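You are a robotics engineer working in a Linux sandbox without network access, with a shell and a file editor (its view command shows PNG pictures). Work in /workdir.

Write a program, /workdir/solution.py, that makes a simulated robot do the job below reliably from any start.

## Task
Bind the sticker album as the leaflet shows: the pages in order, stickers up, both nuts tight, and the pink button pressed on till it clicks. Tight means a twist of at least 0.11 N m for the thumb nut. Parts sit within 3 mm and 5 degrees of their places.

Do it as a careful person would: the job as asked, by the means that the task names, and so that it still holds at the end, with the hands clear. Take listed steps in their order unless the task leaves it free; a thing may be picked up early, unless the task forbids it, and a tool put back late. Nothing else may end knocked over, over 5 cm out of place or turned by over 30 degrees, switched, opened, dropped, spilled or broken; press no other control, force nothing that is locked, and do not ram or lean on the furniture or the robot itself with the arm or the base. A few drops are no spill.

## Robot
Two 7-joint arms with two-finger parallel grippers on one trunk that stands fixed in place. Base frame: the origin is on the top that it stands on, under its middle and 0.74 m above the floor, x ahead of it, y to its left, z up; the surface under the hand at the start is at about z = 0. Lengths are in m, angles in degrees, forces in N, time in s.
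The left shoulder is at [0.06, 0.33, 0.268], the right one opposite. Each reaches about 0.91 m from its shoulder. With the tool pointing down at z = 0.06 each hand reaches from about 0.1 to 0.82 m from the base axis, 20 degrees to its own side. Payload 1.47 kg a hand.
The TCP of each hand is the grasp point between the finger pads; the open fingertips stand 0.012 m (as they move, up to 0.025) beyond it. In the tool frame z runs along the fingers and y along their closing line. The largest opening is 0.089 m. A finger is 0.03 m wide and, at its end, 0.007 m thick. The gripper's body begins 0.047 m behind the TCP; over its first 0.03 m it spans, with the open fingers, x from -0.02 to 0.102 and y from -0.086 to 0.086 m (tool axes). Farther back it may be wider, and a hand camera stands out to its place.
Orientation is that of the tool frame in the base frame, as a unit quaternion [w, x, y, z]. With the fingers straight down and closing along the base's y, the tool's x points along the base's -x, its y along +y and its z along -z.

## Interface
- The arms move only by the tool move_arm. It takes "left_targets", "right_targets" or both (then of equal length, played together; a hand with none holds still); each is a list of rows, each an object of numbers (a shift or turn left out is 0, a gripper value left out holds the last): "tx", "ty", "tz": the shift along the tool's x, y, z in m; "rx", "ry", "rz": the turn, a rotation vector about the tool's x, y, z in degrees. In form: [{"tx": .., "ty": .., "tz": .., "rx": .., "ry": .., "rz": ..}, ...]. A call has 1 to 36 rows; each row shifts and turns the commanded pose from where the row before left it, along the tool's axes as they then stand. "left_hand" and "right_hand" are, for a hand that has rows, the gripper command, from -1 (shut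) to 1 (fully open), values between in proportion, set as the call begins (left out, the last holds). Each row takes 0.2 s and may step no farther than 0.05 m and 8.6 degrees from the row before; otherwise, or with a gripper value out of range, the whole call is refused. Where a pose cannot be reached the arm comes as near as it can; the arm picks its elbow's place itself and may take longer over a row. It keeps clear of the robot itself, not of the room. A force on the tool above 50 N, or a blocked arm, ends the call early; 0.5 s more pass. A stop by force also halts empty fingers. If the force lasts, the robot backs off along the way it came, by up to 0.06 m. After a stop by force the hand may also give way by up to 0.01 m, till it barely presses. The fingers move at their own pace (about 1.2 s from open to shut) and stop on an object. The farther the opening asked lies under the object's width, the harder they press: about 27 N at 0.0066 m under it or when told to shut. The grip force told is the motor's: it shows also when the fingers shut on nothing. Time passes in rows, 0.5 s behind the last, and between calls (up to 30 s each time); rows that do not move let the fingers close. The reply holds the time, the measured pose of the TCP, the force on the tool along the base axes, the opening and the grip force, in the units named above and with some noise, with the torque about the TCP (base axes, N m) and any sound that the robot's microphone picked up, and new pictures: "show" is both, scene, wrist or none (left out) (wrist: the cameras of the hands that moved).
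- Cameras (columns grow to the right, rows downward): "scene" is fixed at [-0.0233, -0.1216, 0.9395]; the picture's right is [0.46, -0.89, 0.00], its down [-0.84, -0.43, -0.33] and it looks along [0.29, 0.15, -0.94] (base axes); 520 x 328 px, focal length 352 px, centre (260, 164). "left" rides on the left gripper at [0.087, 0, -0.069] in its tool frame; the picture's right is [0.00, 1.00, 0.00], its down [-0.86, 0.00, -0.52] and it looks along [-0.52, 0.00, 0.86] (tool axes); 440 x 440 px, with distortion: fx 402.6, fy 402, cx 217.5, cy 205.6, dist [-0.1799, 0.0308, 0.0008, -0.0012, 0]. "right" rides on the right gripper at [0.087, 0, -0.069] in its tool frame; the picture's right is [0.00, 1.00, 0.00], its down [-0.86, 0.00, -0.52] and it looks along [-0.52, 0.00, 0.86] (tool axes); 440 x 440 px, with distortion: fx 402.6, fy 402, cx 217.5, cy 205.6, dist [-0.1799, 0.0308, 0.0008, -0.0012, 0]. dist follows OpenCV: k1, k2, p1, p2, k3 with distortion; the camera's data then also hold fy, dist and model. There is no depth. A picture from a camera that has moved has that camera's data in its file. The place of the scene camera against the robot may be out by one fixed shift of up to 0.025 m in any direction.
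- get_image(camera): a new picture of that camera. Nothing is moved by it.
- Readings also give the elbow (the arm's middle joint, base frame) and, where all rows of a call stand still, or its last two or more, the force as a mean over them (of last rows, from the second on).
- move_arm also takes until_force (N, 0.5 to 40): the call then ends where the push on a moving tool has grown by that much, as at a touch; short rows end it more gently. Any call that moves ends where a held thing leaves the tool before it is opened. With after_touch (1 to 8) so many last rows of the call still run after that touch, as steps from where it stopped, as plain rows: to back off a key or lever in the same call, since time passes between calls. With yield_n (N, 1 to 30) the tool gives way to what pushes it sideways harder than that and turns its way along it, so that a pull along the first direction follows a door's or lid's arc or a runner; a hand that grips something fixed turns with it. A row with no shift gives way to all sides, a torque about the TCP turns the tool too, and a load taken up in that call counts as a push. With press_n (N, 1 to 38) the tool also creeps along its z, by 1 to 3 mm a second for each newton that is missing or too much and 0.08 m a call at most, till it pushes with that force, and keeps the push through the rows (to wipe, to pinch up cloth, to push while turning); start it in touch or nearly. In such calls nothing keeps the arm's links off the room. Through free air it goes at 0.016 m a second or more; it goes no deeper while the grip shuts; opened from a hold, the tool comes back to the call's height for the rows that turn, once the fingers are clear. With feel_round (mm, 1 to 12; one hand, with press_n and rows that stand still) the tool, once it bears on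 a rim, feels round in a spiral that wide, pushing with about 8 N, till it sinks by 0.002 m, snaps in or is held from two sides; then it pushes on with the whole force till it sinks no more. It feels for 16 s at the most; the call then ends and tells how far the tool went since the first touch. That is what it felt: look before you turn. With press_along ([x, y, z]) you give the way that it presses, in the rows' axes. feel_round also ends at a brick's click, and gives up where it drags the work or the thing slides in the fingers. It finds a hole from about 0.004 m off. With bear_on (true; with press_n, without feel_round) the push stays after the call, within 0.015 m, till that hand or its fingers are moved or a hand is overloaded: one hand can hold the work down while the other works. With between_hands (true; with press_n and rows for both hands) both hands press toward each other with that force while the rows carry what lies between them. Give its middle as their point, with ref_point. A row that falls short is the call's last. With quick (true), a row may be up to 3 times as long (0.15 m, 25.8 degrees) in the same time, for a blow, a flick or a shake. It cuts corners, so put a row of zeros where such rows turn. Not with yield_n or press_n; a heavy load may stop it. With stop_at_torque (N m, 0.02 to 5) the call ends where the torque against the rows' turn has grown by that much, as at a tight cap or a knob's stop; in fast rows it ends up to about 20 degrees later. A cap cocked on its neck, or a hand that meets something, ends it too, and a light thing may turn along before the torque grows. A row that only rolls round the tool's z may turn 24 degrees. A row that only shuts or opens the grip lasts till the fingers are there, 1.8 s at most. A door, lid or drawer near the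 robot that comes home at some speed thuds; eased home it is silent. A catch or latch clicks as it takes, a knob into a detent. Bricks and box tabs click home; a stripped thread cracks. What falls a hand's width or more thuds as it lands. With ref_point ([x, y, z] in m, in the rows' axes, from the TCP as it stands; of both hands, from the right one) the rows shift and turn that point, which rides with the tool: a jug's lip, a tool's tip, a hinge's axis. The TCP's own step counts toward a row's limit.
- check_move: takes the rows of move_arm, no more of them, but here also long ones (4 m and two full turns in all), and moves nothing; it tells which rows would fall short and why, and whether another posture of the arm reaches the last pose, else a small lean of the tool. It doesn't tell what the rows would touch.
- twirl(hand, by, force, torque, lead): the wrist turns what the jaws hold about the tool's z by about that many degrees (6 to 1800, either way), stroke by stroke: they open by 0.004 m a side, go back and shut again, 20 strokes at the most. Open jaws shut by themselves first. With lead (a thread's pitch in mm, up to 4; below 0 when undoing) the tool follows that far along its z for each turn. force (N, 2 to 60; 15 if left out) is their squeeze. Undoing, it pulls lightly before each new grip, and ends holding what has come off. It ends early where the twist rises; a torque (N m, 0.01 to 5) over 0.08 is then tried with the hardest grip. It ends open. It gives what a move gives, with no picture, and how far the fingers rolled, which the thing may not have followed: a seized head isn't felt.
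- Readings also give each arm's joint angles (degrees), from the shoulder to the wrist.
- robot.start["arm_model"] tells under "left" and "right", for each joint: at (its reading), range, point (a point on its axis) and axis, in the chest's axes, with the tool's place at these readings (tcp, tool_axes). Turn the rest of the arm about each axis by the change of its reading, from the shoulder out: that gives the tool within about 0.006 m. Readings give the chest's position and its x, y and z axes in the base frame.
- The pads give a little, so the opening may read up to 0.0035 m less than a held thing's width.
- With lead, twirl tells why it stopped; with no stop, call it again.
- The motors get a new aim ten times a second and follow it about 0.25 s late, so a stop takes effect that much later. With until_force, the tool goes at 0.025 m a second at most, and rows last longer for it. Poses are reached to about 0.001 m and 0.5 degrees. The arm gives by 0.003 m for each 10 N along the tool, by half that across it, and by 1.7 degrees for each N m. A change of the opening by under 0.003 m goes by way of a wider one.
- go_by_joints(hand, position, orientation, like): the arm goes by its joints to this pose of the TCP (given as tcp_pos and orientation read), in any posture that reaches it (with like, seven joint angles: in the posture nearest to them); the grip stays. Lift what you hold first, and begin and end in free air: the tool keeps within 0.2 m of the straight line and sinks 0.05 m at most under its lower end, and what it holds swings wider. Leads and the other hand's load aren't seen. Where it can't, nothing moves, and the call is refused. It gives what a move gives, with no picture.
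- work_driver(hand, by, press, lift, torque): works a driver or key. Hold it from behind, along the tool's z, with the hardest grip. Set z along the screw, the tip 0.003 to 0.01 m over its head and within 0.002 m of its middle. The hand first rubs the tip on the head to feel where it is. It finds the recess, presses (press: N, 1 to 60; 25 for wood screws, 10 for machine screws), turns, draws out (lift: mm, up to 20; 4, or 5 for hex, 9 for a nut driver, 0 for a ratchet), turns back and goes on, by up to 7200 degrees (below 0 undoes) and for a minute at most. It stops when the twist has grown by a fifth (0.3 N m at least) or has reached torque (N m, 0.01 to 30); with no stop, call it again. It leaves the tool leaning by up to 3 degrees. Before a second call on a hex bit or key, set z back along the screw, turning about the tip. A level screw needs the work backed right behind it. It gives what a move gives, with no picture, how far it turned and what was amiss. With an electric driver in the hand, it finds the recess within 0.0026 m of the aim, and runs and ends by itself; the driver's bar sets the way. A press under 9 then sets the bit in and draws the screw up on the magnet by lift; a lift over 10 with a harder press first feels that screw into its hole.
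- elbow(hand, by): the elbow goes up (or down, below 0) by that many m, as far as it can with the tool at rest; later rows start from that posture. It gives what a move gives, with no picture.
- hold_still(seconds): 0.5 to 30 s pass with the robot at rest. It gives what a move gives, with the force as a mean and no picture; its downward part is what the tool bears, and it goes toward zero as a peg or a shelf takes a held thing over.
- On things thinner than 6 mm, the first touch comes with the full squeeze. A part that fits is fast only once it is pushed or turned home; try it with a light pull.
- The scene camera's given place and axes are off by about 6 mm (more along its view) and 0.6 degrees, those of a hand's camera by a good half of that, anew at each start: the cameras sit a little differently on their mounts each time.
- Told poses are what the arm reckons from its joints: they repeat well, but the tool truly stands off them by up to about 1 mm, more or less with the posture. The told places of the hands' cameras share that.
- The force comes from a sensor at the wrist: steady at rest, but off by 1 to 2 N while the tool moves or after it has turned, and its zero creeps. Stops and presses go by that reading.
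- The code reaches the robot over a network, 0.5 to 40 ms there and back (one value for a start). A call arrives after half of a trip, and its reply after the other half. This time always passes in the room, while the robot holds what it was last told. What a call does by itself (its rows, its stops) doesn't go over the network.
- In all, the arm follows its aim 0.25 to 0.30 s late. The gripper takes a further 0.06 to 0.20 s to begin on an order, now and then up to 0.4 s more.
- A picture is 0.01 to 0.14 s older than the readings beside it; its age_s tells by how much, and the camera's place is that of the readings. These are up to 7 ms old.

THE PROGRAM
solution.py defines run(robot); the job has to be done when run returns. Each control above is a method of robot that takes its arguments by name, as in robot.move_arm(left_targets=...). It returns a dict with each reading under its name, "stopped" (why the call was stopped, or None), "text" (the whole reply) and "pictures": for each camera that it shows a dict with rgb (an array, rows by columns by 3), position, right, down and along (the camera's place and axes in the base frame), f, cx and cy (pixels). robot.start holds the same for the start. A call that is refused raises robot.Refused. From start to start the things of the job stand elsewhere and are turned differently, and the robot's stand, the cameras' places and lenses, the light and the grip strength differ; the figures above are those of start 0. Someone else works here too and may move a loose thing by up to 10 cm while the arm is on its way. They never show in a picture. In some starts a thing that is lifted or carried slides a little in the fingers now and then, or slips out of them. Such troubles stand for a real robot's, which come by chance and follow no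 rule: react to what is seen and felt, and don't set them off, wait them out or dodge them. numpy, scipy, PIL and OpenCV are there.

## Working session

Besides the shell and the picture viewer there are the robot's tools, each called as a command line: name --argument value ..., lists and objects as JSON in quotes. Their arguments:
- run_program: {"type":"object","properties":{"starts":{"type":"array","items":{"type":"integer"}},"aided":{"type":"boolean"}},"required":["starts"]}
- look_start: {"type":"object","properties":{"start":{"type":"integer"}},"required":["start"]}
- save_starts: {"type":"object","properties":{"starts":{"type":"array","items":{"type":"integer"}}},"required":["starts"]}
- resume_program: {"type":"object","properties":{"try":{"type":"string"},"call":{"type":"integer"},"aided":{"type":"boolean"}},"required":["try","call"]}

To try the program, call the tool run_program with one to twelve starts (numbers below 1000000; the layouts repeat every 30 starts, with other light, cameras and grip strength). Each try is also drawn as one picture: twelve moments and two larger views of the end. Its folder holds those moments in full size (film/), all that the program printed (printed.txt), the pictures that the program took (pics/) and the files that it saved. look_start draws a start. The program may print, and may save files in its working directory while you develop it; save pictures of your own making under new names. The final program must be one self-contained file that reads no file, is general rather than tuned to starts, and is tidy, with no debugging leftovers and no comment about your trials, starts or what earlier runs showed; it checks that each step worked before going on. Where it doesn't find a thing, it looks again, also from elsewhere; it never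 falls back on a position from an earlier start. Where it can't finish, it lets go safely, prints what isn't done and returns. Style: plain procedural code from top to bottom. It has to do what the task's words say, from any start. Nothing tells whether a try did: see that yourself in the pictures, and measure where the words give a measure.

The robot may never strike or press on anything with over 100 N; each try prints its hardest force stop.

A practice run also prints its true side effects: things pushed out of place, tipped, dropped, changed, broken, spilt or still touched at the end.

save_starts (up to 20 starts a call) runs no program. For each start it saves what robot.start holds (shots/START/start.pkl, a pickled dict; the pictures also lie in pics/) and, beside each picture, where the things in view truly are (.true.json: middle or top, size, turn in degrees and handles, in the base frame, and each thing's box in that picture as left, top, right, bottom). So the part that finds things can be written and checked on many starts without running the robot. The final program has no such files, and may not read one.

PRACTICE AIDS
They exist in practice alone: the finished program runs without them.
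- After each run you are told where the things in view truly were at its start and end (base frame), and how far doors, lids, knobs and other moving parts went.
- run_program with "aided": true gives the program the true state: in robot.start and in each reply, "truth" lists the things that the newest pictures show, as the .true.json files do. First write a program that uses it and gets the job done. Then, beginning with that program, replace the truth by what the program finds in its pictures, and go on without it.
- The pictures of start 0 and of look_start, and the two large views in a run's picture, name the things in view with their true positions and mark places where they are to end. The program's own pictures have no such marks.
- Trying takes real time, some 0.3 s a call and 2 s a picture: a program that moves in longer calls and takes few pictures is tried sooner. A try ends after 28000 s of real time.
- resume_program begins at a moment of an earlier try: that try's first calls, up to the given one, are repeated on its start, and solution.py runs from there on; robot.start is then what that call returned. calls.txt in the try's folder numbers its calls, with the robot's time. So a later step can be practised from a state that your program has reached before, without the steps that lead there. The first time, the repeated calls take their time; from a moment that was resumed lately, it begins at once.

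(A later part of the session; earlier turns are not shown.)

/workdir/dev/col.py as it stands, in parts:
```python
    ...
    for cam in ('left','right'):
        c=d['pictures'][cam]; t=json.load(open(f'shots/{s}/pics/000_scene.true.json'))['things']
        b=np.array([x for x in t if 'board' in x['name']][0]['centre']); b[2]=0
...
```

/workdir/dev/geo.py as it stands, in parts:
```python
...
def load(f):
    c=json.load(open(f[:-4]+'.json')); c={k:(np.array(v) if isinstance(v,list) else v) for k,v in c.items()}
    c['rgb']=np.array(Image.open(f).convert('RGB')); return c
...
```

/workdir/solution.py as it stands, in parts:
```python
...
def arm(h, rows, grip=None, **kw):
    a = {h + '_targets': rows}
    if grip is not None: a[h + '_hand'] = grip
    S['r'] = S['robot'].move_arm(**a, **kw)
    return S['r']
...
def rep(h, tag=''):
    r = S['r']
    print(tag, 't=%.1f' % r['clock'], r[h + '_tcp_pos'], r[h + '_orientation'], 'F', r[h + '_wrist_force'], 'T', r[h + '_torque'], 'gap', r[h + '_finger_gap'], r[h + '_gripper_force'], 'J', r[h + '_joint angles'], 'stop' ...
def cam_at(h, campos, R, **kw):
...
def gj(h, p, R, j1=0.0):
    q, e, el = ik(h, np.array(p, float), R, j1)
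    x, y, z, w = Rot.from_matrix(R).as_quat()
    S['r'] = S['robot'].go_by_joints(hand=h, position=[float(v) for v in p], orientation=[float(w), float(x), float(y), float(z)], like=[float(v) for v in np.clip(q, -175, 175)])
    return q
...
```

View /workdir/out/a.png

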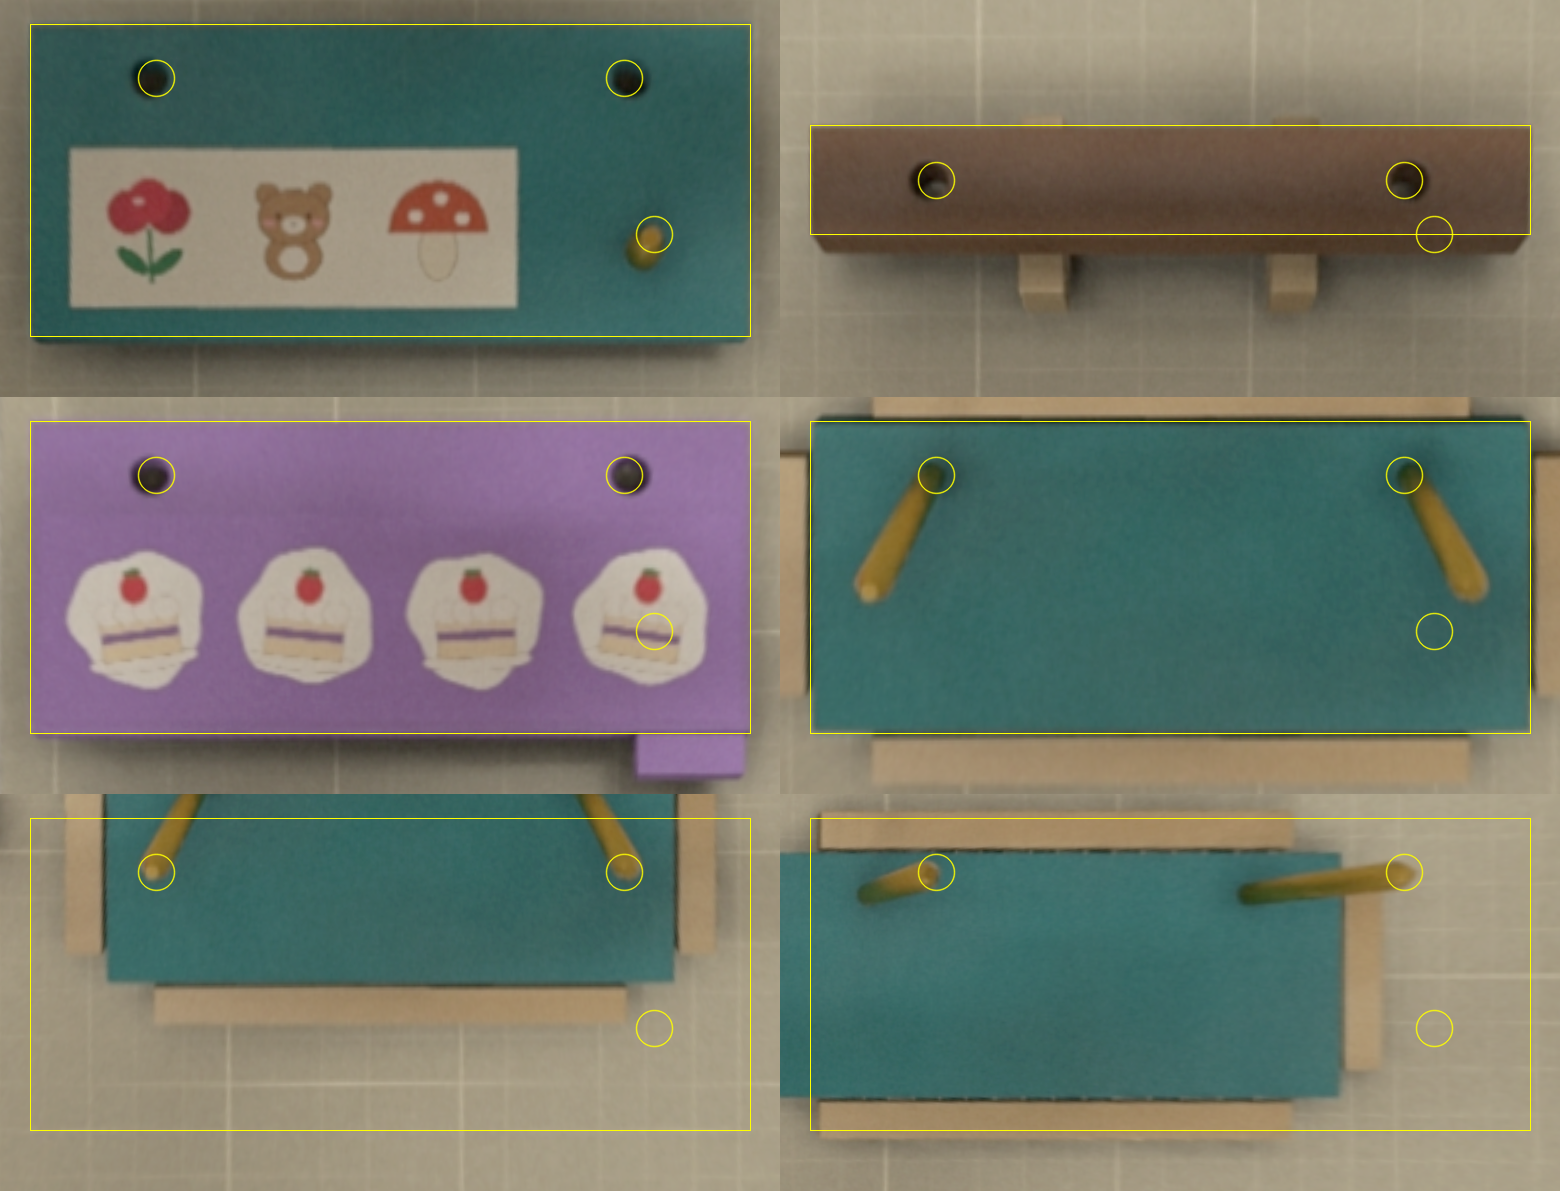

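```bash
cd /workdir; mkdir -p src; cat > src/00_head.py <<'E'
"""Binds the sticker album: six pages, cover, spine bar, two thumb nuts, press button.

Poses are 4 x 4 matrices in the base frame. A flat part's frame lies in the middle of its top
face, x toward its holes, y along its length. Lengths are in m, angles in degrees.
"""
import cv2
import numpy as np
from scipy.optimize import least_squares

# The parts, as the leaflet orders them. Each page has its index tab at its own place.
PAGES = ('red', 'orange', 'yellow', 'green', 'blue', 'purple')
FLATS = PAGES + ('cover', 'bar')
TAB_Y = dict(zip(PAGES, (0.05, 0.03, 0.01, -0.01, -0.03, -0.05)))
HALF_LENGTH = 0.06
HALF_WIDTH = dict.fromkeys(PAGES + ('cover', 'back'), 0.026) | {'bar': 0.009}
THICK = dict.fromkeys(PAGES, 0.0025) | {'cover': 0.003, 'bar': 0.006, 'back': 0.003}
POST_X, POST_Y, POST_HEIGHT = 0.017, 0.04, 0.033
STUD = (-0.012, -0.042)
BOARD_Z = 0.009
BOARD_HALF = (0.16, 0.295)
SUPPORT_HEIGHT = 0.008
# Hue, its spread and the least saturation of each part in a white-balanced picture.
COLOUR = {'red': (0, 9, 0.42), 'orange': (26, 8, 0.5), 'yellow': (52, 9, 0.45),
          'green': (135, 22, 0.25), 'blue': (217, 12, 0.35), 'purple': (266, 18, 0.25),
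          'cover': (188, 14, 0.35), 'back': (188, 14, 0.35), 'bar': (14, 14, 0.2),
          'nut': (44, 13, 0.42), 'button': (338, 20, 0.16)}

# The robot. SIDE is the sign of y on a hand's own side.
SIDE = {'left': 1, 'right': -1}
OTHER = {'left': 'right', 'right': 'left'}
FULL_GAP = 0.0888
FINGER_HALF = 0.015
GAPS = (0.0, 0.013, 0.022, 0.031, 0.044, 0.053, 0.062, 0.071, 0.0888)
TIP_DEPTHS = (0.0254, 0.0254, 0.0253, 0.0248, 0.0237, 0.0225, 0.0206, 0.0185, 0.0123)
TRAVEL_Z = 0.15

S = {}


class Trouble(Exception):
    """A step that could not be done."""


# ---------------------------------------------------------------- geometry

def rot(vector):
    return cv2.Rodrigues(np.asarray(vector, float))[0]


def rotvec(matrix):
    return cv2.Rodrigues(np.ascontiguousarray(matrix))[0].ravel()


def rot_z(angle):
    return rot([0, 0, np.radians(angle)])


def frame(position, rotation=np.eye(3)):
    pose = np.eye(4)
    pose[:3, :3], pose[:3, 3] = rotation, position
    return pose


def inverse(pose):
    return frame(-pose[:3, :3].T @ pose[:3, 3], pose[:3, :3].T)


def apply(pose, points):
    return np.asarray(points, float) @ pose[:3, :3].T + pose[:3, 3]


def nudge(pose, change):
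    return pose @ frame(change[:3], rot(change[3:6]))


def shifted(pose, shift):
    return frame(pose[:3, 3] + shift, pose[:3, :3])


def at_height(pose, z):
    return shifted(pose, [0, 0, z - pose[2, 3]])


def unit(vector):
    return np.asarray(vector, float) / np.linalg.norm(vector)


def wrap(angle):
    return (angle + 180) % 360 - 180


def heading(vector):
    return np.degrees(np.arctan2(vector[1], vector[0]))


def slant(axis):
    return np.degrees(np.arccos(np.clip(axis[2], -1, 1)))


def tool_pose(position, yaw, lean=0.0):
    """Fingers down, the camera looking toward yaw; lean tips the fingers that way too."""
    return frame(position, rot_z(yaw) @ np.diag([-1.0, 1, -1]) @ rot([0, -np.radians(lean), 0]))


def tool_yaw(pose):
    return wrap(heading(pose[:3, 1]) - 90)


def tip_depth(gap):
    """How far the fingertips stand beyond the TCP."""
    return float(np.interp(gap, GAPS, TIP_DEPTHS))

E
cat > src/10_arm.py <<'E'

# ---------------------------------------------------------------- arm model

def shoulder(hand):
    return np.array([0.06, 0.33 * SIDE[hand]])


def arm_at(hand, joints):
    """The TCP's pose and each joint's point and axis at these joint angles."""
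    model = S['robot'].start['arm_model'][hand]
    pose, points, axes = frame(S['robot'].start['chest position']), [], []
    for rest, point, axis, angle in zip(model['at'], model['point'], model['axis'], joints):
        points.append(apply(pose, point))
        axes.append(pose[:3, :3] @ unit(axis))
        turn = rot(unit(axis) * np.radians(angle - rest))
        pose = pose @ frame(point - turn @ point, turn)
    tcp = pose @ frame(model['tcp'], np.transpose(model['tool_axes']))
    return tcp, np.array(points), np.array(axes)


def azimuth(hand, position):
    """The direction from the shoulder, counted toward the other arm."""
    return -SIDE[hand] * heading(position[:2] - shoulder(hand))


def wrist_roll(hand, pose):
    """About what the last joint reads in this pose."""
    return wrap(azimuth(hand, pose[:3, 3]) + SIDE[hand] * tool_yaw(pose) - 180)


def joints_for(hand, pose, first):
    """The joint angles for a pose with the first joint given, or None."""
    joints = np.array([first, -5, azimuth(hand, pose[:3, 3]) - first, 125, 0, 50,
                       wrist_roll(hand, pose)])
    for _ in range(40):
        tcp, points, axes = arm_at(hand, joints)
        error = np.r_[pose[:3, 3] - tcp[:3, 3], 0.3 * rotvec(pose[:3, :3] @ tcp[:3, :3].T)]
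        if np.abs(error).max() < 3e-4:
            low, high = np.transpose(S['robot'].start['arm_model'][hand]['range'])
            margin = np.array([5, 5, 5, 2, 5, 5, 8])
            return joints if np.all((joints > low + margin) & (joints < high - margin)) else None
        jac = np.vstack([np.cross(axes, tcp[:3, 3] - points).T, 0.3 * axes.T])[:, 1:]
        step = np.linalg.solve(jac.T @ jac + 1e-4 * np.eye(6), jac.T @ error)
        joints[1:] += np.degrees(step * min(1, 0.4 / np.abs(step).max()))
    return None


def posture(hand, poses):
    """Joint angles for the first pose from which all poses are reached with the elbow up and
    not swung outward, where the room's wall may be; or None."""
    bearing = azimuth(hand, poses[-1][:3, 3])
    for first in 0.6 * bearing + np.array([0, -10, 10, -20, 20, -30, 30]):
        found = []
        for pose in poses:
            joints = joints_for(hand, pose, first)
            if joints is None:
                break
            elbow = arm_at(hand, joints)[1][3]
            if SIDE[hand] * elbow[1] > (0.355 if hand == 'right' else 0.45) or elbow[2] < 0.3:
                break
            found.append(joints)
        else:
            return found[0]
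    return None


# ---------------------------------------------------------------- moving

def tool(hand):
    """The measured pose of the TCP."""
    quat = unit(S['reading'][hand + '_orientation'])
    half = np.arctan2(np.linalg.norm(quat[1:]), quat[0])
    return frame(S['reading'][hand + '_tcp_pos'], rot(2 * quat[1:] / np.sinc(half / np.pi)))


def gap(hand):
    return S['reading'][hand + '_finger_gap']


def note(hand, reply, aim=None):
    """Keeps a reply and the commanded pose, from which the next rows count."""
    S['reading'] = reply
    now = tool(hand)
    if aim is not None and not reply['stopped']:
        miss = inverse(now) @ aim
        if np.linalg.norm(miss[:3, 3]) < 0.004 and np.linalg.norm(rotvec(miss[:3, :3])) < 0.035:
            now = aim
    S['aim'][hand] = now
    dbg_call(hand, reply, aim)  #DBG
    return reply


def follow(hand, poses, **options):
    """Moves through closely spaced poses; ends at the first stop."""
    for start in range(0, len(poses), 36):
        rows, last = [], S['aim'][hand]
        for pose in poses[start:start + 36]:
            step = inverse(last) @ pose
            values = np.r_[step[:3, 3], np.degrees(rotvec(step[:3, :3]))]
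            rows.append(dict(zip(('tx', 'ty', 'tz', 'rx', 'ry', 'rz'), map(float, values))))
            last = pose
        reply = note(hand, S['robot'].move_arm(**{hand + '_targets': rows}, **options), last)
        if reply['stopped']:
            break
    return reply


def line(hand, start, end, step):
    """Poses along a straight line; the wrist turns the way round that its joint allows."""
    spin = wrap(tool_yaw(end) - tool_yaw(start))
    swing = azimuth(hand, end[:3, 3]) - azimuth(hand, start[:3, 3])
    if abs(spin) > 30 and abs(wrist_roll(hand, start) + swing + SIDE[hand] * spin) > 180:
        spin -= 360 * np.sign(spin)
    rest = rotvec(start[:3, :3].T @ rot_z(-spin) @ end[:3, :3])
    shift = end[:3, 3] - start[:3, 3]
    count = int(np.ceil(max(np.linalg.norm(shift) / step,
                            (abs(spin) + np.degrees(np.linalg.norm(rest))) / 8, 1)))
    return [frame(start[:3, 3] + s * shift, rot_z(s * spin) @ start[:3, :3] @ rot(s * rest))
            for s in np.arange(1, count + 1) / count]


def glide(hand, pose, step=0.03, **options):
    return follow(hand, line(hand, S['aim'][hand], pose, step), **options)


def feel(hand, pose, force=4, step=0.003):
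    """Goes toward a pose; tells whether something was touched on the way."""
    return bool(glide(hand, pose, step, until_force=force)['stopped'])


def rise(hand, z, step=0.03):
    if S['aim'][hand][2, 3] < z - 0.002:
        glide(hand, at_height(S['aim'][hand], z), step)


def settle(hand, pose, tolerance=0.0005):
    """Goes to a pose and trims away what the joints leave over."""
    glide(hand, pose, 0.01)
    for _ in range(5):
        miss = pose[:3, 3] - tool(hand)[:3, 3]
        if np.linalg.norm(miss * [1, 1, 0.6]) < tolerance:
            break
        S['aim'][hand] = shifted(pose, -0.6 * miss)
        glide(hand, pose)


def set_gap(hand, width):
    command = float(np.clip(2 * width / FULL_GAP - 1, -1, 1))
    follow(hand, [S['aim'][hand]], **{hand + '_hand': command})


def swing(hand, pose, joints):
    """Goes by the joints, through free air."""
    turn = rotvec(pose[:3, :3])
    half = np.linalg.norm(turn) / 2
    quat = np.r_[np.cos(half), turn / 2 * np.sinc(half / np.pi)]
    try:
        note(hand, S['robot'].go_by_joints(hand=hand, position=pose[:3, 3].tolist(),
                                           orientation=quat.tolist(), like=joints.tolist()), pose)
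    except S['robot'].Refused as e:
        print('REFUSED', e)  #DBG
        glide(hand, pose)


def park(hand):
    """Takes a hand high and out of the other's way."""
    side = SIDE[hand]
    y = max(0.34, side * S['middle'][1] + 0.4) if 'middle' in S else 0.36
    pose = tool_pose([0.45, side * y, 0.38], 90 * side)
    if np.linalg.norm(tool(hand)[:3, 3] - pose[:3, 3]) > 0.03:
        rise(hand, TRAVEL_Z)
        swing(hand, pose, posture(hand, [pose]))


def travel(hand, pose, then=()):
    """Brings an empty hand to a pose, in a posture that also suits the poses to come."""
    high = at_height(pose, max(pose[2, 3], TRAVEL_Z))
    joints = posture(hand, [high, pose, *then])
    if joints is None:
        raise Trouble('a place is out of reach')
    park(OTHER[hand])
    rise(hand, TRAVEL_Z)
    swing(hand, high, joints)
    if pose[2, 3] < high[2, 3]:
        glide(hand, pose)
    if np.linalg.norm(tool(hand)[:3, 3] - pose[:3, 3]) > 0.01:
        raise Trouble('the arm was kept from a place')


def carry(hand, pose):
    """Takes what the hand holds along a level line that keeps off the arm's own base."""
    poses = line(hand, S['aim'][hand], pose, 0.025)
    least = min(0.24, *(np.linalg.norm(p[:2, 3] - shoulder(hand)) for p in (poses[0], pose)))
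    for p in poses:
        out = p[:2, 3] - shoulder(hand)
        p[:2, 3] = shoulder(hand) + unit(out) * max(least, np.linalg.norm(out))
    follow(hand, poses)


def hands_for(position):
    """Both hands, the better placed one first."""
    return sorted(SIDE, key=lambda hand: abs(np.linalg.norm(position[:2] - shoulder(hand)) - 0.36))

E
cat > src/20_see.py <<'E'

# ---------------------------------------------------------------- pictures

def look(hand):
    """A new picture from a hand at rest, with its colours balanced."""
    pic = dict(follow(hand, [S['aim'][hand]], show='wrist')['pictures'][hand])
    return prepare(pic, hand, tool(hand), gap(hand))


def prepare(pic, hand, pose, opening):
    rgb = pic['rgb'].astype(np.float32)
    bright = rgb.max(2)
    plain = (bright - rgb.min(2) < 0.35 * bright) & (bright > 60) & (bright < 245)
    if plain.mean() > 0.2:
        S['white'][hand] = np.median(rgb[plain] / rgb[plain].mean(1)[:, None], 0)
    smooth = cv2.GaussianBlur(rgb / S['white'][hand], (0, 0), 0.8)
    u, _, v = np.linalg.svd(np.transpose([pic['right'], pic['down'], pic['along']]))
    pic.update(hand=hand, tool=pose, gap=opening, told=frame(pic['position'], u @ v), smooth=smooth,
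               hsv=cv2.cvtColor(smooth / 255, cv2.COLOR_RGB2HSV))
    dbg_pic(pic)  #DBG
    return pic


def camera(pic):
    """The camera's pose, with its mount's error taken out."""
    return nudge(pic['told'], S['mount'][pic['hand']])


def lens(pic):
    scale = 1 + S['mount'][pic['hand']][6]
    return np.array([pic['f'], pic['fy']]) * scale, np.array([pic['cx'], pic['cy']])


def project(pic, points):
    local = apply(inverse(camera(pic)), points)
    depth = np.maximum(local[..., 2], 1e-4)
    x, y = np.clip(local[..., 0] / depth, -1, 1), np.clip(local[..., 1] / depth, -1, 1)
    k1, k2, p1, p2, k3 = pic['dist']
    r = x * x + y * y
    radial = 1 + r * (k1 + r * (k2 + r * k3))
    focal, centre = lens(pic)
    return centre + focal * np.stack([x * radial + 2 * p1 * x * y + p2 * (r + 2 * x * x),
                                      y * radial + 2 * p2 * x * y + p1 * (r + 2 * y * y)], -1)


def rays(pic, pixels):
    focal, centre = lens(pic)
    flat = ((np.asarray(pixels, float) - centre) / focal).reshape(-1, 1, 2)
    flat = cv2.undistortPoints(flat, np.eye(3), np.asarray(pic['dist'], float))[:, 0]
    return np.c_[flat, np.ones(len(flat))] @ camera(pic)[:3, :3].T


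def on_plane(pic, pixels, z):
    eye, directions = camera(pic)[:3, 3], rays(pic, pixels)
    return eye + directions * ((z - eye[2]) / np.minimum(directions[:, 2], -0.05))[:, None]


def sample(image, pixels):
    pixels = pixels.reshape(len(pixels), -1, 2).astype(np.float32)
    return cv2.remap(image, pixels[..., 0], pixels[..., 1], cv2.INTER_LINEAR,
                     borderMode=cv2.BORDER_REPLICATE)


def in_view(pic, points, margin=0.001):
    """Which points lie in the picture and not behind a finger."""
    pixels = project(pic, points)
    seen = np.all((pixels > 4) & (pixels < np.array(pic['rgb'].shape[1::-1]) - 5), axis=1)
    back = inverse(pic['tool'])
    eye, ends = apply(back, camera(pic)[:3, 3]), apply(back, points)
    tip = tip_depth(pic['gap'])
    for x in np.linspace(-FINGER_HALF - margin, FINGER_HALF + margin, 12):
        share = (x - eye[0]) / np.minimum(ends[:, 0] - eye[0], -1e-6)
        _, y, z = (eye + share[:, None] * (ends - eye)).T
        thickness = np.interp(tip - z, [0.012, 0.016, 0.04], [0.007, 0.012, 0.03])
        across = np.abs(y) - pic['gap'] / 2
        seen &= ~((share < 1.02) & (z < tip + margin) & (across > -margin)
                  & (across < thickness + margin))
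    return seen


def coloured(hsv, name):
    hue, spread, least = COLOUR[name]
    return ((np.abs(wrap(hsv[..., 0] - hue)) < spread) & (hsv[..., 1] > least)
            & (hsv[..., 2] > 0.12))


def share_coloured(pic, name, points):
    """The share of these points that show the part's colour; nan if few are in view."""
    seen = in_view(pic, points)
    if seen.sum() < 0.2 * len(points):
        return np.nan
    return coloured(sample(pic['hsv'], project(pic, points[seen])), name).mean()


def patches(pic, name):
    """The outlines of the patches that have a part's colour."""
    mask = coloured(pic['hsv'], name).astype(np.uint8)
    mask = cv2.morphologyEx(mask, cv2.MORPH_CLOSE, np.ones((3, 3), np.uint8))
    mask = cv2.morphologyEx(mask, cv2.MORPH_OPEN, np.ones((3, 3), np.uint8))
    contours = cv2.findContours(mask, cv2.RETR_EXTERNAL, cv2.CHAIN_APPROX_NONE)[0]
    return [c[:, 0] for c in contours if cv2.contourArea(c) > 30]


# ---------------------------------------------------------------- seeing flat parts

def grid(xs, ys):
    return np.array([[x, y, 0] for x in xs for y in ys])


def pictured_share(pic, name, pose, x):
    """How much of a lengthwise band is taken up by stickers or the label."""
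    band = grid(x + np.array([-0.002, 0, 0.002]), np.linspace(-0.05, 0.05, 40))
    return 1 - share_coloured(pic, name, apply(pose, band))


def spot_flats(pic, name):
    """Rough poses of the things in a picture that look like this part, face up."""
    z = BOARD_Z + THICK[name] + (0 if name == 'back' else SUPPORT_HEIGHT)
    found = []
    for contour in patches(pic, name):
        ground = on_plane(pic, contour, z)[:, :2].astype(np.float32)
        middle, size, angle = cv2.minAreaRect(ground * 1000)
        if size[0] > size[1]:
            size, angle = size[::-1], angle + 90
        extra = size[0] / 1000 - 2 * HALF_WIDTH[name]
        if not (100 < size[1] < 142 and -0.007 < extra < 0.018):
            continue
        pose = frame([*np.divide(middle, 1000), z], rot_z(wrap(2 * angle) / 2))
        if name != 'bar':
            near, far = (pictured_share(pic, name, pose, x) for x in (-0.012, 0.012))
            if not (max(near, far) < 0.2 if name == 'back' else abs(near - far) > 0.2):
                continue
            if name != 'back' and far > near:
                pose = pose @ frame([0, 0, 0], rot_z(180))
        if name in PAGES:
            pose = pose @ frame([0.003, 0, 0])
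        if on_table(pose[:3, 3], -0.02):
            found.append(pose)
    return found


def on_table(position, margin=0.0):
    """Whether a place lies before the leaflet, whose drawings have the parts' colours."""
    limit = S['middle'][0] + 0.21 if 'middle' in S else 0.55
    return 0 < position[0] < limit + margin and abs(position[1]) < 0.7


def outline(name):
    """Points along the rim of a flat part's top face, and their outward directions."""
    width, points, normals = HALF_WIDTH[name], [], []
    for side in (-1, 1):
        for y in np.arange(-0.057, 0.058, 0.002):
            if side > 0 or abs(y - TAB_Y.get(name, 1)) > 0.013:
                points.append([side * width, y, 0])
                normals.append([side, 0, 0])
        for x in np.arange(0.002 - width, width - 0.0019, 0.001):
            points.append([x, side * HALF_LENGTH, 0])
            normals.append([0, side, 0])
    return np.array(points, float), np.array(normals, float)


def edge_offsets(values, offsets, least):
    """Where each profile rises most steeply, and whether that is a true edge."""
    slope = values[:, 2:] - values[:, :-2]
    best, rows = slope[:, 1:-1].argmax(1) + 1, np.arange(len(slope))
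    a, b, c = (slope[rows, best + k] for k in (-1, 0, 1))
    exact = offsets[best + 1] + 0.25 * (a - c) / np.minimum(a - 2 * b + c, -1e-6)
    return exact, (b > least) & (b >= a) & (b >= c)


def off_colour(profiles, colour):
    """How far pixels are from a colour, however bright or dark it is lit."""
    return np.linalg.norm(profiles - (profiles @ unit(colour))[..., None] * unit(colour), axis=-1)


def flat_edges(pic, name, pose, reach):
    """Pairs points of the part's silhouette with the edges found near them in the picture."""
    points, normals = outline(name)
    inner = apply(pose, points - 0.0025 * normals)
    if name != 'back':
        eye = apply(inverse(pose), camera(pic)[:3, 3])
        points[((eye - points) * normals).sum(1) > 0, 2] -= THICK[name]
    seen = in_view(pic, apply(pose, points))
    if seen.sum() < 20:
        return None
    points, normals, inner = points[seen], normals[seen], project(pic, inner[seen])
    pixels = project(pic, apply(pose, points))
    along = project(pic, apply(pose, points + 1e-4 * np.cross([0, 0, 1], normals))) - pixels
    across = along[:, ::-1] * [1, -1] / np.linalg.norm(along, axis=1)[:, None]
    across *= np.sign((across * (project(pic, apply(pose, points + 1e-4 * normals)) - pixels))
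                      .sum(1))[:, None]
    offsets = np.arange(-reach - 1, reach + 1.1, 0.5)
    profiles = sample(pic['smooth'], pixels[:, None] + across[:, None] * offsets[:, None])
    own = coloured(sample(pic['hsv'], inner), name)[:, 0]
    if own.sum() < 10:
        return None
    if name == 'back':
        # Its sides are sunk in the jig, so the rim of its top face is taken: where the teal ends.
        values = -np.maximum(profiles[..., 2] - profiles[..., 0], 0)
    else:
        values = off_colour(profiles, np.median(sample(pic['smooth'], inner)[own, 0], 0))
    exact, good = edge_offsets(values, offsets, 2)
    if name == 'back':
        exact += 0.3
    if good.sum() < 15:
        return None
    return points[good], (pixels + across * exact[:, None])[good], across[good], len(points)


def edge_misses(pic, pose, edges):
    points, pixels, across, _ = edges
    return ((project(pic, apply(pose, points)) - pixels) * across).sum(1)


def fit_flat(pic, name, guess, spread, reaches=(16, 8, 4, 3)):
    """Fits a part's outline to a picture. spread tells how far each of the six coordinates may
    be from the guess. Gives the pose and the share of the visible outline that agrees."""
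    spread = np.r_[spread[:3], np.radians(spread[3:])]
    change = np.zeros(6)
    for reach in reaches:
        edges = flat_edges(pic, name, nudge(guess, change), reach)
        if edges is None:
            return guess, 0.0
        soft = max(0.5, reach / 5)

        def misses(x):
            errors = edge_misses(pic, nudge(guess, x), edges) / soft
            return np.r_[np.sign(errors) * np.sqrt(np.log1p(errors ** 2)), 2 * x / spread]

        change = least_squares(misses, change, x_scale=spread, max_nfev=20).x
    pose = nudge(guess, change)
    score = (np.abs(edge_misses(pic, pose, edges)) < 1).sum() / edges[3]
    dbg_fit(pic, name, pose, edges, score)  #DBG
    return pose, score


# ---------------------------------------------------------------- finding the album

def view_pose(target, yaw, height):
    """The upright tool's pose at this height that has the target in the picture's middle."""
    pose = tool_pose([target[0], target[1], height], yaw)
    return pose @ frame([0.6 * (height + 0.069 - target[2]) - 0.087, 0, 0])


def find_album():
    """Roughly finds the album's back in its jig."""
    park('right')
    for hand, x, y in (('left', 0.3, 0.05), ('left', 0.26, -0.05), ('left', 0.36, 0.15),
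                       ('right', 0.3, -0.1), ('left', 0.2, 0.05)):
        travel(hand, tool_pose([x, y, 0.3], 0, -15))
        found = spot_flats(look(hand), 'back')
        if found:
            S['album'] = dict.fromkeys(SIDE, min(found, key=lambda pose: pose[0, 3]))
            S['middle'] = S['album'][hand][:3, 3]
            return
    raise Trouble("the album's back was not found")


def calibrate(hand):
    """Views the album's back from several sides and touches it. That gives the error of the
    camera's mount and the back's pose as this arm reckons it."""
    side, album, pics = SIDE[hand], S['album'][hand], []
    yaw = heading(album[:3, 0])
    set_gap(hand, FULL_GAP)
    for turn, height, ahead in ((90, 0.24, 0.07), (20, 0.1, 0), (180, 0.1, 0), (90, 0.1, 0)):
        pose = view_pose(album[:3, 3] + [0, side * ahead, 0], yaw + side * turn, height)
        (glide if pics else travel)(hand, pose)
        pics.append(look(hand))
    S['views'].append(pics[0])
    rough = [min(spot_flats(pic, 'back'), default=album,
                 key=lambda pose: np.linalg.norm(pose[:3, 3] - album[:3, 3])) for pic in pics]
    rough = [fit_flat(pic, 'back', pose, (0.01, 0.01, 0.005, 1, 1, 5))[0]
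             for pic, pose in zip(pics, rough)]
    edges = [flat_edges(pic, 'back', pose, 3) for pic, pose in zip(pics, rough)]
    if any(e is None for e in edges):
        return False

    width, middle = 0.02, np.mean([pose[:3, 3] for pose in rough], 0)
    level = tool_pose(middle + [0, 0, tip_depth(width)], yaw + 90 * side)
    glide(hand, at_height(level, 0.09), **{hand + '_hand': 2 * width / FULL_GAP - 1})
    feel(hand, at_height(level, album[2, 3] + tip_depth(width) + 0.005), step=0.005)
    touched = feel(hand, at_height(level, album[2, 3] + tip_depth(width) - 0.005), 3, 0.001)
    push = S['reading'][hand + '_wrist_force'][2]
    z = tool(hand)[2, 3] - tip_depth(gap(hand))
    print('touch', touched, z, push)  #DBG
    rise(hand, 0.1)
    if not touched or abs(z - album[2, 3]) > 0.004:
        return False

    def album_at(x):
        return frame([middle[0] + x[7], middle[1] + x[8], z], rot_z(yaw + np.degrees(x[9])))

    spread = np.array([0.004] * 3 + [0.01] * 3 + [0.01, 0.02, 0.02, 0.1])

    def misses(x):
        S['mount'][hand] = x[:7]
        return np.concatenate([edge_misses(pic, album_at(x), e) for pic, e in zip(pics, edges)]
                              + [x / spread])

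    best = least_squares(misses, np.zeros(10), x_scale=spread).x
    best = least_squares(misses, best, x_scale=spread, loss='cauchy', f_scale=0.5).x
    error = np.median(np.abs(misses(best)))
    S['album'][hand] = album_at(best)
    print('CAL', hand, best[:3] * 1000, np.degrees(best[3:6]), best[6], fmt(album_at(best)), 'err %.2f' % error)  #DBG
    return error < 0.7


def overviews():
    """Camera poses that between them show the whole table before the leaflet."""
    x, y = S['middle'][:2]
    for hand, dx, dy, yaw, height in (
            ('left', 0.0, 0.0, 90, 0.3), ('right', 0.0, 0.0, -90, 0.3),
            ('left', 0.0, 0.0, 0, 0.3), ('left', -0.12, 0.0, 180, 0.25),
            ('left', 0.05, 0.25, 0, 0.3), ('right', 0.05, -0.25, 0, 0.3),
            ('left', -0.1, 0.3, 130, 0.25), ('right', -0.1, -0.25, -130, 0.25),
            ('left', 0.1, 0.0, 0, 0.2), ('left', 0.0, 0.35, 70, 0.3)):
        pose = view_pose([x + dx, y + dy, 0], yaw, height)
        if posture(hand, [pose]) is not None:
            yield hand, pose


def sightings(spot):
    """Yields what spot finds, first in the pictures at hand, then in new ones from all round."""
    for pic in S['views'][::-1]:
        yield from spot(pic)
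    S['views'] = []
    for hand, pose in overviews():
        set_gap(hand, FULL_GAP)
        travel(hand, pose)
        S['views'].append(look(hand))
        yield from spot(S['views'][-1])

E
cat > src/30_flat.py <<'E'

# ---------------------------------------------------------------- pages, cover and bar

def stack_height(name):
    """The height of the stack under this part, over the album's back."""
    return sum(THICK[below] for below in FLATS[:FLATS.index(name)])


def seat(hand, name):
    """Where a part belongs."""
    return S['album'][hand] @ frame([POST_X if name == 'bar' else 0, 0,
                                     stack_height(name) + THICK[name]])


def flat_grip(hand, name, turned=False):
    """The tool's pose in a part's frame: across its width, beside a tab, the fingertips a
    little below its underside."""
    tab = TAB_Y.get(name, 1)
    y = tab - 0.027 * np.sign(tab) if abs(tab) < 0.027 else 0.0
    below = -0.0005 if name == 'bar' else 0.002
    z = tip_depth(2 * HALF_WIDTH[name]) - THICK[name] - below
    return tool_pose([0, y, z], 90 * SIDE[hand] + 180 * turned)


def plan_flat(name, pose):
    """A hand and a grip with which the part can be both taken and put in."""
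    for turned in (False, True):
        for hand in hands_for(pose[:3, 3]):
            grip = flat_grip(hand, name, turned)
            take, put = pose @ grip, seat(hand, name) @ grip
            if (posture(hand, [at_height(take, TRAVEL_Z), at_height(take, 0.1), take]) is not None
                    and posture(hand, [put]) is not None):
                return hand, grip
    return None, None


def measure_flat(hand, name, guess):
    """The exact pose of a part that lies under the hand, or None."""
    pic = look(hand)
    near = [pose for pose in spot_flats(pic, name)
            if np.linalg.norm(pose[:3, 3] - guess[:3, 3]) < 0.03]
    if name == 'bar':
        near = [pose if pose[:3, 0] @ guess[:3, 0] > 0 else pose @ frame([0, 0, 0], rot_z(180))
                for pose in near]
    pose, score = fit_flat(pic, name, (near + [guess])[0], (0.01, 0.01, 0.01, 5, 5, 10))
    return pose if score > 0.6 else None


def take_flat(name, guess):
    """Looks at a part from close by and picks it up. Gives the hand and the part's pose in it."""
    hand, grip = plan_flat(name, guess)
    if hand is None:
        return None, None
    set_gap(hand, FULL_GAP)
    travel(hand, at_height(guess @ grip, 0.1), [guess @ grip])
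    pose = measure_flat(hand, name, guess)
    if pose is None:
        return None, None
    if slant(pose[:3, 2]) < 3:
        pose = frame(pose[:3, 3], rot_z(heading(pose[:3, 0])))
    width = 2 * HALF_WIDTH[name]
    take = pose @ grip
    take = at_height(take, max(take[2, 3], floor_at(pose[:3, 3]) + tip_depth(width)))
    glide(hand, shifted(take, [0, 0, 0.018]), **{hand + '_hand': 2 * (width + 0.011) / FULL_GAP - 1})
    if feel(hand, take) and tool(hand)[2, 3] > take[2, 3] + 0.003:
        rise(hand, 0.1)
        return None, None
    set_gap(hand, width - 0.009)
    if not width - 0.005 < gap(hand) < width + 0.002:
        set_gap(hand, width + 0.011)
        rise(hand, 0.1)
        return None, None
    held = inverse(tool(hand)) @ pose
    rise(hand, take[2, 3] + 0.01, 0.005)
    return hand, held


def floor_at(position):
    """The height of the board or, beside it, of the table."""
    return BOARD_Z if np.all(np.abs(position[:2] - S['middle'][:2]) < BOARD_HALF) else 0.0


def measure_held(hand, name, held):
    """The pose of a flat part in the hand, where it may have slid, or None."""
    pic = look(hand)
    if gap(hand) < 2 * HALF_WIDTH[name] - 0.006:
        return None
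    best, best_score = None, 0.5
    for slide, sink, tip in ((0, 0, 0), (0.005, 0, 0), (-0.005, 0, 0), (0, 0, 8), (0, 0, -8),
                             (0.011, 0, 0), (-0.011, 0, 0), (0, 0, 17), (0, 0, -17)):
        guess = tool(hand) @ held @ frame([0, slide, sink], rot([np.radians(tip), 0, 0]))
        pose, score = fit_flat(pic, name, guess, (0.002, 0.01, 0.003, 10, 2, 2))
        if score > best_score:
            best, best_score = inverse(tool(hand)) @ pose, score
        if score > 0.8:
            break
    return best


def thread_flat(hand, name, held):
    """Lowers the held part over the posts and lets it go on the stack."""
    target = seat(hand, name)
    tips = S['album'][hand][2, 3] + POST_HEIGHT
    over = at_height(target, tips + THICK[name] + 0.009)
    rise(hand, (over @ inverse(held))[2, 3])
    carry(hand, over @ inverse(held))
    for offset in ((0, 0), (0, 0), (0, 0.0015), (0, -0.0015), (0.0015, 0), (-0.0015, 0)):
        held = measure_held(hand, name, held)
        if held is None:
            return False
        print('HELD', name, fmt(inverse(held)))  #DBG
        aim = shifted(target, [*offset, 0]) @ inverse(held)
        start = shifted(aim, [0, 0, tips + THICK[name] + 0.002 - target[2, 3]])
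        settle(hand, start)
        if not feel(hand, shifted(start, [0, 0, -0.007]), 4, 0.001):
            lowest = target[2, 3] - THICK[name] + 0.0007 + tip_depth(gap(hand))
            end = at_height(aim, max(aim[2, 3], lowest))
            feel(hand, end, 6, 0.003)
            if tool(hand)[2, 3] < end[2, 3] + 0.003:
                return True
        print('BLOCKED', name)  #DBG
        glide(hand, over @ inverse(held), 0.004)
    return False


def is_seated(hand, name):
    """Looks whether a part lies in its place."""
    target = seat(hand, name)
    pose, score = fit_flat(look(hand), name, target, (0.003, 0.003, 0.003, 3, 3, 3), (8, 4, 3))
    miss = inverse(target) @ pose
    print('SEAT', name, fmt(miss), score)  #DBG
    return score > 0.45 and np.linalg.norm(miss[:3, 3]) < 0.0025 and slant(miss[:3, 2]) < 3.5


def bind_flat(name):
    for _ in range(4):
        hand = None
        for guess in sightings(lambda pic: spot_flats(pic, name)):
            hand, held = take_flat(name, guess)
            if hand:
                break
        if hand is None:
            break
        done = thread_flat(hand, name, held)
        set_gap(hand, 2 * HALF_WIDTH[name] + 0.008)
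        rise(hand, 0.085, 0.01)
        glide(hand, view_pose(seat(hand, name)[:3, 3], tool_yaw(S['aim'][hand]), 0.11),
              **{hand + '_hand': 1})
        if is_seated(hand, name):
            return
        S['views'] = []
        raise Trouble('not seated')  #DBG
    raise Trouble(f'the {name} is not on the posts')

E
cat > src/90_run.py <<'E'

def begin(robot):
    S.clear()
    S.update(robot=robot, reading=robot.start, views=[],
             mount={hand: np.zeros(7) for hand in SIDE},
             white={hand: np.ones(3, np.float32) for hand in SIDE})
    S['aim'] = {hand: tool(hand) for hand in SIDE}


def run(robot):
    begin(robot)
    try:
        find_album()
        for hand in SIDE:
            if not (calibrate(hand) or calibrate(hand)):
                raise Trouble("the album's back could not be measured")
        dbg_state()  #DBG
        for name in FLATS:
            bind_flat(name)
    except Trouble as trouble:
        print('Not done:', trouble)
    for hand in SIDE:
        park(hand)
E
cat > src/95_dbg.py <<'E'
import sys, pickle  #DBG
np.set_printoptions(precision=2, suppress=True, linewidth=200)
DBG = dict(n=0, calls=0, save=True)
def fmt(T):
    return '[%.1f %.1f %.1f | %.1f %.1f %.1f]' % (*(T[:3, 3] * 1000), *np.degrees([np.arcsin(np.clip(-T[1, 2], -1, 1)), np.arcsin(np.clip(T[0, 2], -1, 1))]), heading(T[:3, 0]))
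def dbg_call(hand, r, aim):
    DBG['calls'] += 1
    f = sys._getframe(2); names = []
    while f and len(names) < 4:
        if f.f_code.co_name not in ('follow', 'glide'): names.append(f.f_code.co_name)
        f = f.f_back
    T = tool(hand)
    extra = [l for l in r['text'].split('\n') if not any(l.startswith(k) for k in ('clock', 'left_', 'right_', 'chest', 'stops so', 'hardest', 'left joints allow', 'right joints allow', 'pictures'))]
    print('  .%d %.0fs %s %s [%.1f %.1f %.1f] y%.0f s%.0f' % (DBG['calls'], r['clock'], hand[0], '<'.join(names[:2]), *(T[:3, 3] * 1000), tool_yaw(T), slant(-T[:3, 2])), 'e', None if aim is None else ((T[:3, 3] - aim[:3, 3]) * 1000).round(1), 'F', r[hand + '_wrist_force'], 'g%.1f/%.0f' % (gap(hand) * 1000, r[hand + '_gripper_force']), 'el%.2f' % r[hand + '_elbow'][1], 'J4,7=%.0f,%.0f' % (r[hand + '_joint angles'][3], r[hand + '_joint angles'][6]), ' ; '.join(extra)[:400])
def dbg_pic(pic):
    if 'n' in pic: return
    DBG['n'] += 1; pic['n'] = DBG['n']
    if DBG['save']:
        print('  PIC', pic['n'])
        pickle.dump({k: v for k, v in pic.items() if k not in ('smooth', 'hsv')} | dict(S={k: S.get(k) for k in ('mount', 'album', 'middle', 'white')}), open('p%03d.pkl' % pic['n'], 'wb'))
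def dbg_draw(pic, tag, model, found):
    im = cv2.resize(pic['rgb'], None, fx=2, fy=2, interpolation=cv2.INTER_CUBIC)
    for pts, col in ((found, (255, 0, 255)), (model, (0, 255, 0))):
        for p in pts: cv2.circle(im, tuple(np.round((p * 2 + 0.5) * 8).astype(int).tolist()), 8, col, -1, cv2.LINE_AA, 3)
    cv2.putText(im, tag, (5, 870), 0, 0.7, (255, 255, 0), 2)
    DBG['last'] = im
    if DBG['save']: cv2.imwrite('f%03d.jpg' % pic['n'], im[..., ::-1])
def dbg_fit(pic, name, pose, edges, score):
    print('  FIT', pic['n'], name, fmt(pose), '%.2f' % score, edges[3])
    dbg_draw(pic, '%s %.2f' % (name, score), project(pic, apply(pose, edges[0])), edges[1])
def dbg_state():
    print('STATE', {k: {h: np.asarray(v).tolist() for h, v in S[k].items()} for k in ('mount', 'album')}, S['middle'].tolist())
E
cat > build.sh <<'E'
#!/bin/bash
cd /workdir
if [ "$1" = final ]; then cat src/[0-8]*.py src/90_run.py | grep -v '#DBG' > solution.py; else cat src/*.py $1 > solution.py; fi
python3 -c "import ast;ast.parse(open('solution.py').read())" && wc -l solution.py
E
chmod +x build.sh; ./build.sh; cat > dev/off.py <<'E'
import sys,pickle,types,json,glob; sys.path.insert(0,'/workdir')
import numpy as np, cv2
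from PIL import Image
src=''.join(open(f).read() for f in sorted(glob.glob('/workdir/src/*.py')))
exec(src); DBG['save']=False
def fake(s):
    d=pickle.load(open(f'/workdir/shots/{s%30}/start.pkl','rb')); begin(types.SimpleNamespace(start=d)); return d
def getpic(run,n):
    p=pickle.load(open(glob.glob(f'/workdir/runs/{run}*/p{n:03d}.pkl')[0],'rb'))
    S.update({k:v for k,v in p.pop('S').items() if v is not None})
    return prepare(p,p['hand'],p['tool'],p['gap'])
E
cat > dev/t1.py <<'E'
exec(open('/workdir/dev/off.py').read())
import time
for s in range(30):
    d=fake(s); t=json.load(open(f'shots/{s}/pics/000_scene.true.json'))['things']
    b=np.array([x for x in t if 'board' in x['name']][0]['centre']); b[2]=0.012
    pk=tool_pose([0.45,-0.36,0.38],-90); q=posture('right',[pk]); q0=np.array(d['right_joint angles'])
    ys=[arm_at('right',q0+(q-q0)*u)[1][3][1] for u in np.linspace(0,1,11)]
    S['middle']=b; S['album']={h:frame(b) for h in SIDE}
    t0=time.time()
    rel=dict(red=(0.0035,-.225,.0075),orange=(.103,.225,.0075),yellow=(-.097,-.225,.0075),green=(-.097,.225,.0075),blue=(.103,-.225,.0075),purple=(.003,.225,.0075),cover=(.11,0,.008),bar=(-.115,0,.011))
    out=[]
    for n,r in rel.items():
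        h,g=plan_flat(n,frame(b+r)); out.append('-' if h is None else h[0]+('' if abs(tool_yaw(g)-90*SIDE[h])<1 else '*'))
    print(s,b[:2],'elbow %.3f %.3f'%(ys[0],min(ys)),out,len(list(overviews())),'%.1f'%(time.time()-t0))
E
python3 dev/t1.py
```

```text
856 solution.py
0 [0.32 0.06] elbow -0.422 -0.422 ['r', 'l', 'r', 'r', 'r', 'l', 'l', 'l'] 10 0.1
1 [0.37 0.01] elbow -0.487 -0.487 ['r', 'l', 'r', 'l', 'r', 'l', 'l', 'l'] 9 0.1
2 [ 0.37 -0.09] elbow -0.235 -0.330 ['r', 'l', 'r', 'l', 'r', 'l', 'r', 'r'] 10 0.1
3 [0.32 0.01] elbow -0.468 -0.468 ['r', 'l', 'r', 'r', 'r', 'l', 'l', 'l'] 9 0.1
4 [0.37 0.06] elbow -0.423 -0.423 ['r', 'l', 'r', 'l', 'r', 'l', 'l', 'l'] 10 0.1
5 [0.37 0.11] elbow -0.366 -0.366 ['r', 'l', 'r', 'l', 'r', 'l', 'l', 'l'] 10 0.1
6 [0.32 0.06] elbow -0.419 -0.419 ['r', 'l', 'r', 'r', 'r', 'l', 'l', 'l'] 10 0.1
7 [0.37 0.11] elbow -0.369 -0.369 ['r', 'l', 'r', 'l', 'r', 'l', 'l', 'l'] 10 0.1
8 [0.37 0.11] elbow -0.369 -0.369 ['r', 'l', 'r', 'l', 'r', 'l', 'l', 'l'] 10 0.1
9 [0.37 0.11] elbow -0.370 -0.371 ['r', 'l', 'r', 'l', 'r', 'l', 'l', 'l'] 10 0.1
10 [0.32 0.01] elbow -0.475 -0.475 ['r', 'l', 'r', 'r', 'r', 'l', 'l', 'l'] 9 0.1
11 [0.37 0.06] elbow -0.429 -0.429 ['r', 'l', 'r', 'l', 'r', 'l', 'l', 'l'] 10 0.1
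12 [0.37 0.06] elbow -0.416 -0.416 ['r', 'l', 'r', 'l', 'r', 'l', 'l', 'l'] 10 0.1
13 [0.32 0.06] elbow -0.395 -0.395 ['r', 'l', 'r', 'r', 'r', 'l', 'l', 'l'] 10 0.1
14 [0.37 0.11] elbow -0.368 -0.368 ['r', 'l', 'r', 'l', 'r', 'l', 'l', 'l'] 10 0.1
15 [0.32 0.06] elbow -0.414 -0.414 ['r', 'l', 'r', 'r', 'r', 'l', 'l', 'l'] 10 0.1
16 [0.37 0.11] elbow -0.360 -0.360 ['r', 'l', 'r', 'l', 'r', 'l', 'l', 'l'] 10 0.1
17 [0.32 0.01] elbow -0.459 -0.459 ['r', 'l', 'r', 'r', 'r', 'l', 'l', 'l'] 9 0.1
18 [0.32 0.11] elbow -0.366 -0.366 ['r', 'l', 'r', 'r', 'r', 'l', 'l', 'l'] 10 0.1
19 [0.32 0.06] elbow -0.423 -0.423 ['r', 'l', 'r', 'r', 'r', 'l', 'l', 'l'] 10 0.1
20 [0.37 0.11] elbow -0.325 -0.336 ['r', 'l', 'r', 'l', 'r', 'l', 'l', 'l'] 10 0.1
21 [0.37 0.06] elbow -0.394 -0.394 ['r', 'l', 'r', 'l', 'r', 'l', 'l', 'l'] 10 0.1
22 [0.37 0.01] elbow -0.187 -0.330 ['r', 'l', 'r', 'l', 'r', 'l', 'l', 'l'] 9 0.1
23 [0.37 0.06] elbow -0.411 -0.411 ['r', 'l', 'r', 'l', 'r', 'l', 'l', 'l'] 10 0.1
24 [0.37 0.11] elbow -0.355 -0.355 ['r', 'l', 'r', 'l', 'r', 'l', 'l', 'l'] 10 0.1
25 [0.37 0.06] elbow -0.390 -0.390 ['r', 'l', 'r', 'l', 'r', 'l', 'l', 'l'] 10 0.1
26 [0.37 0.11] elbow -0.367 -0.367 ['r', 'l', 'r', 'l', 'r', 'l', 'l', 'l'] 10 0.1
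27 [ 0.32 -0.04] elbow -0.265 -0.330 ['r', 'l', 'l', 'l', 'r', 'l', 'r', 'r'] 9 0.1
28 [0.32 0.06] elbow -0.409 -0.409 ['r', 'l', 'r', 'r', 'r', 'l', 'l', 'l'] 10 0.1
29 [0.37 0.01] elbow -0.460 -0.460 ['r', 'l', 'r', 'l', 'r', 'l', 'l', 'l'] 9 0.1
```

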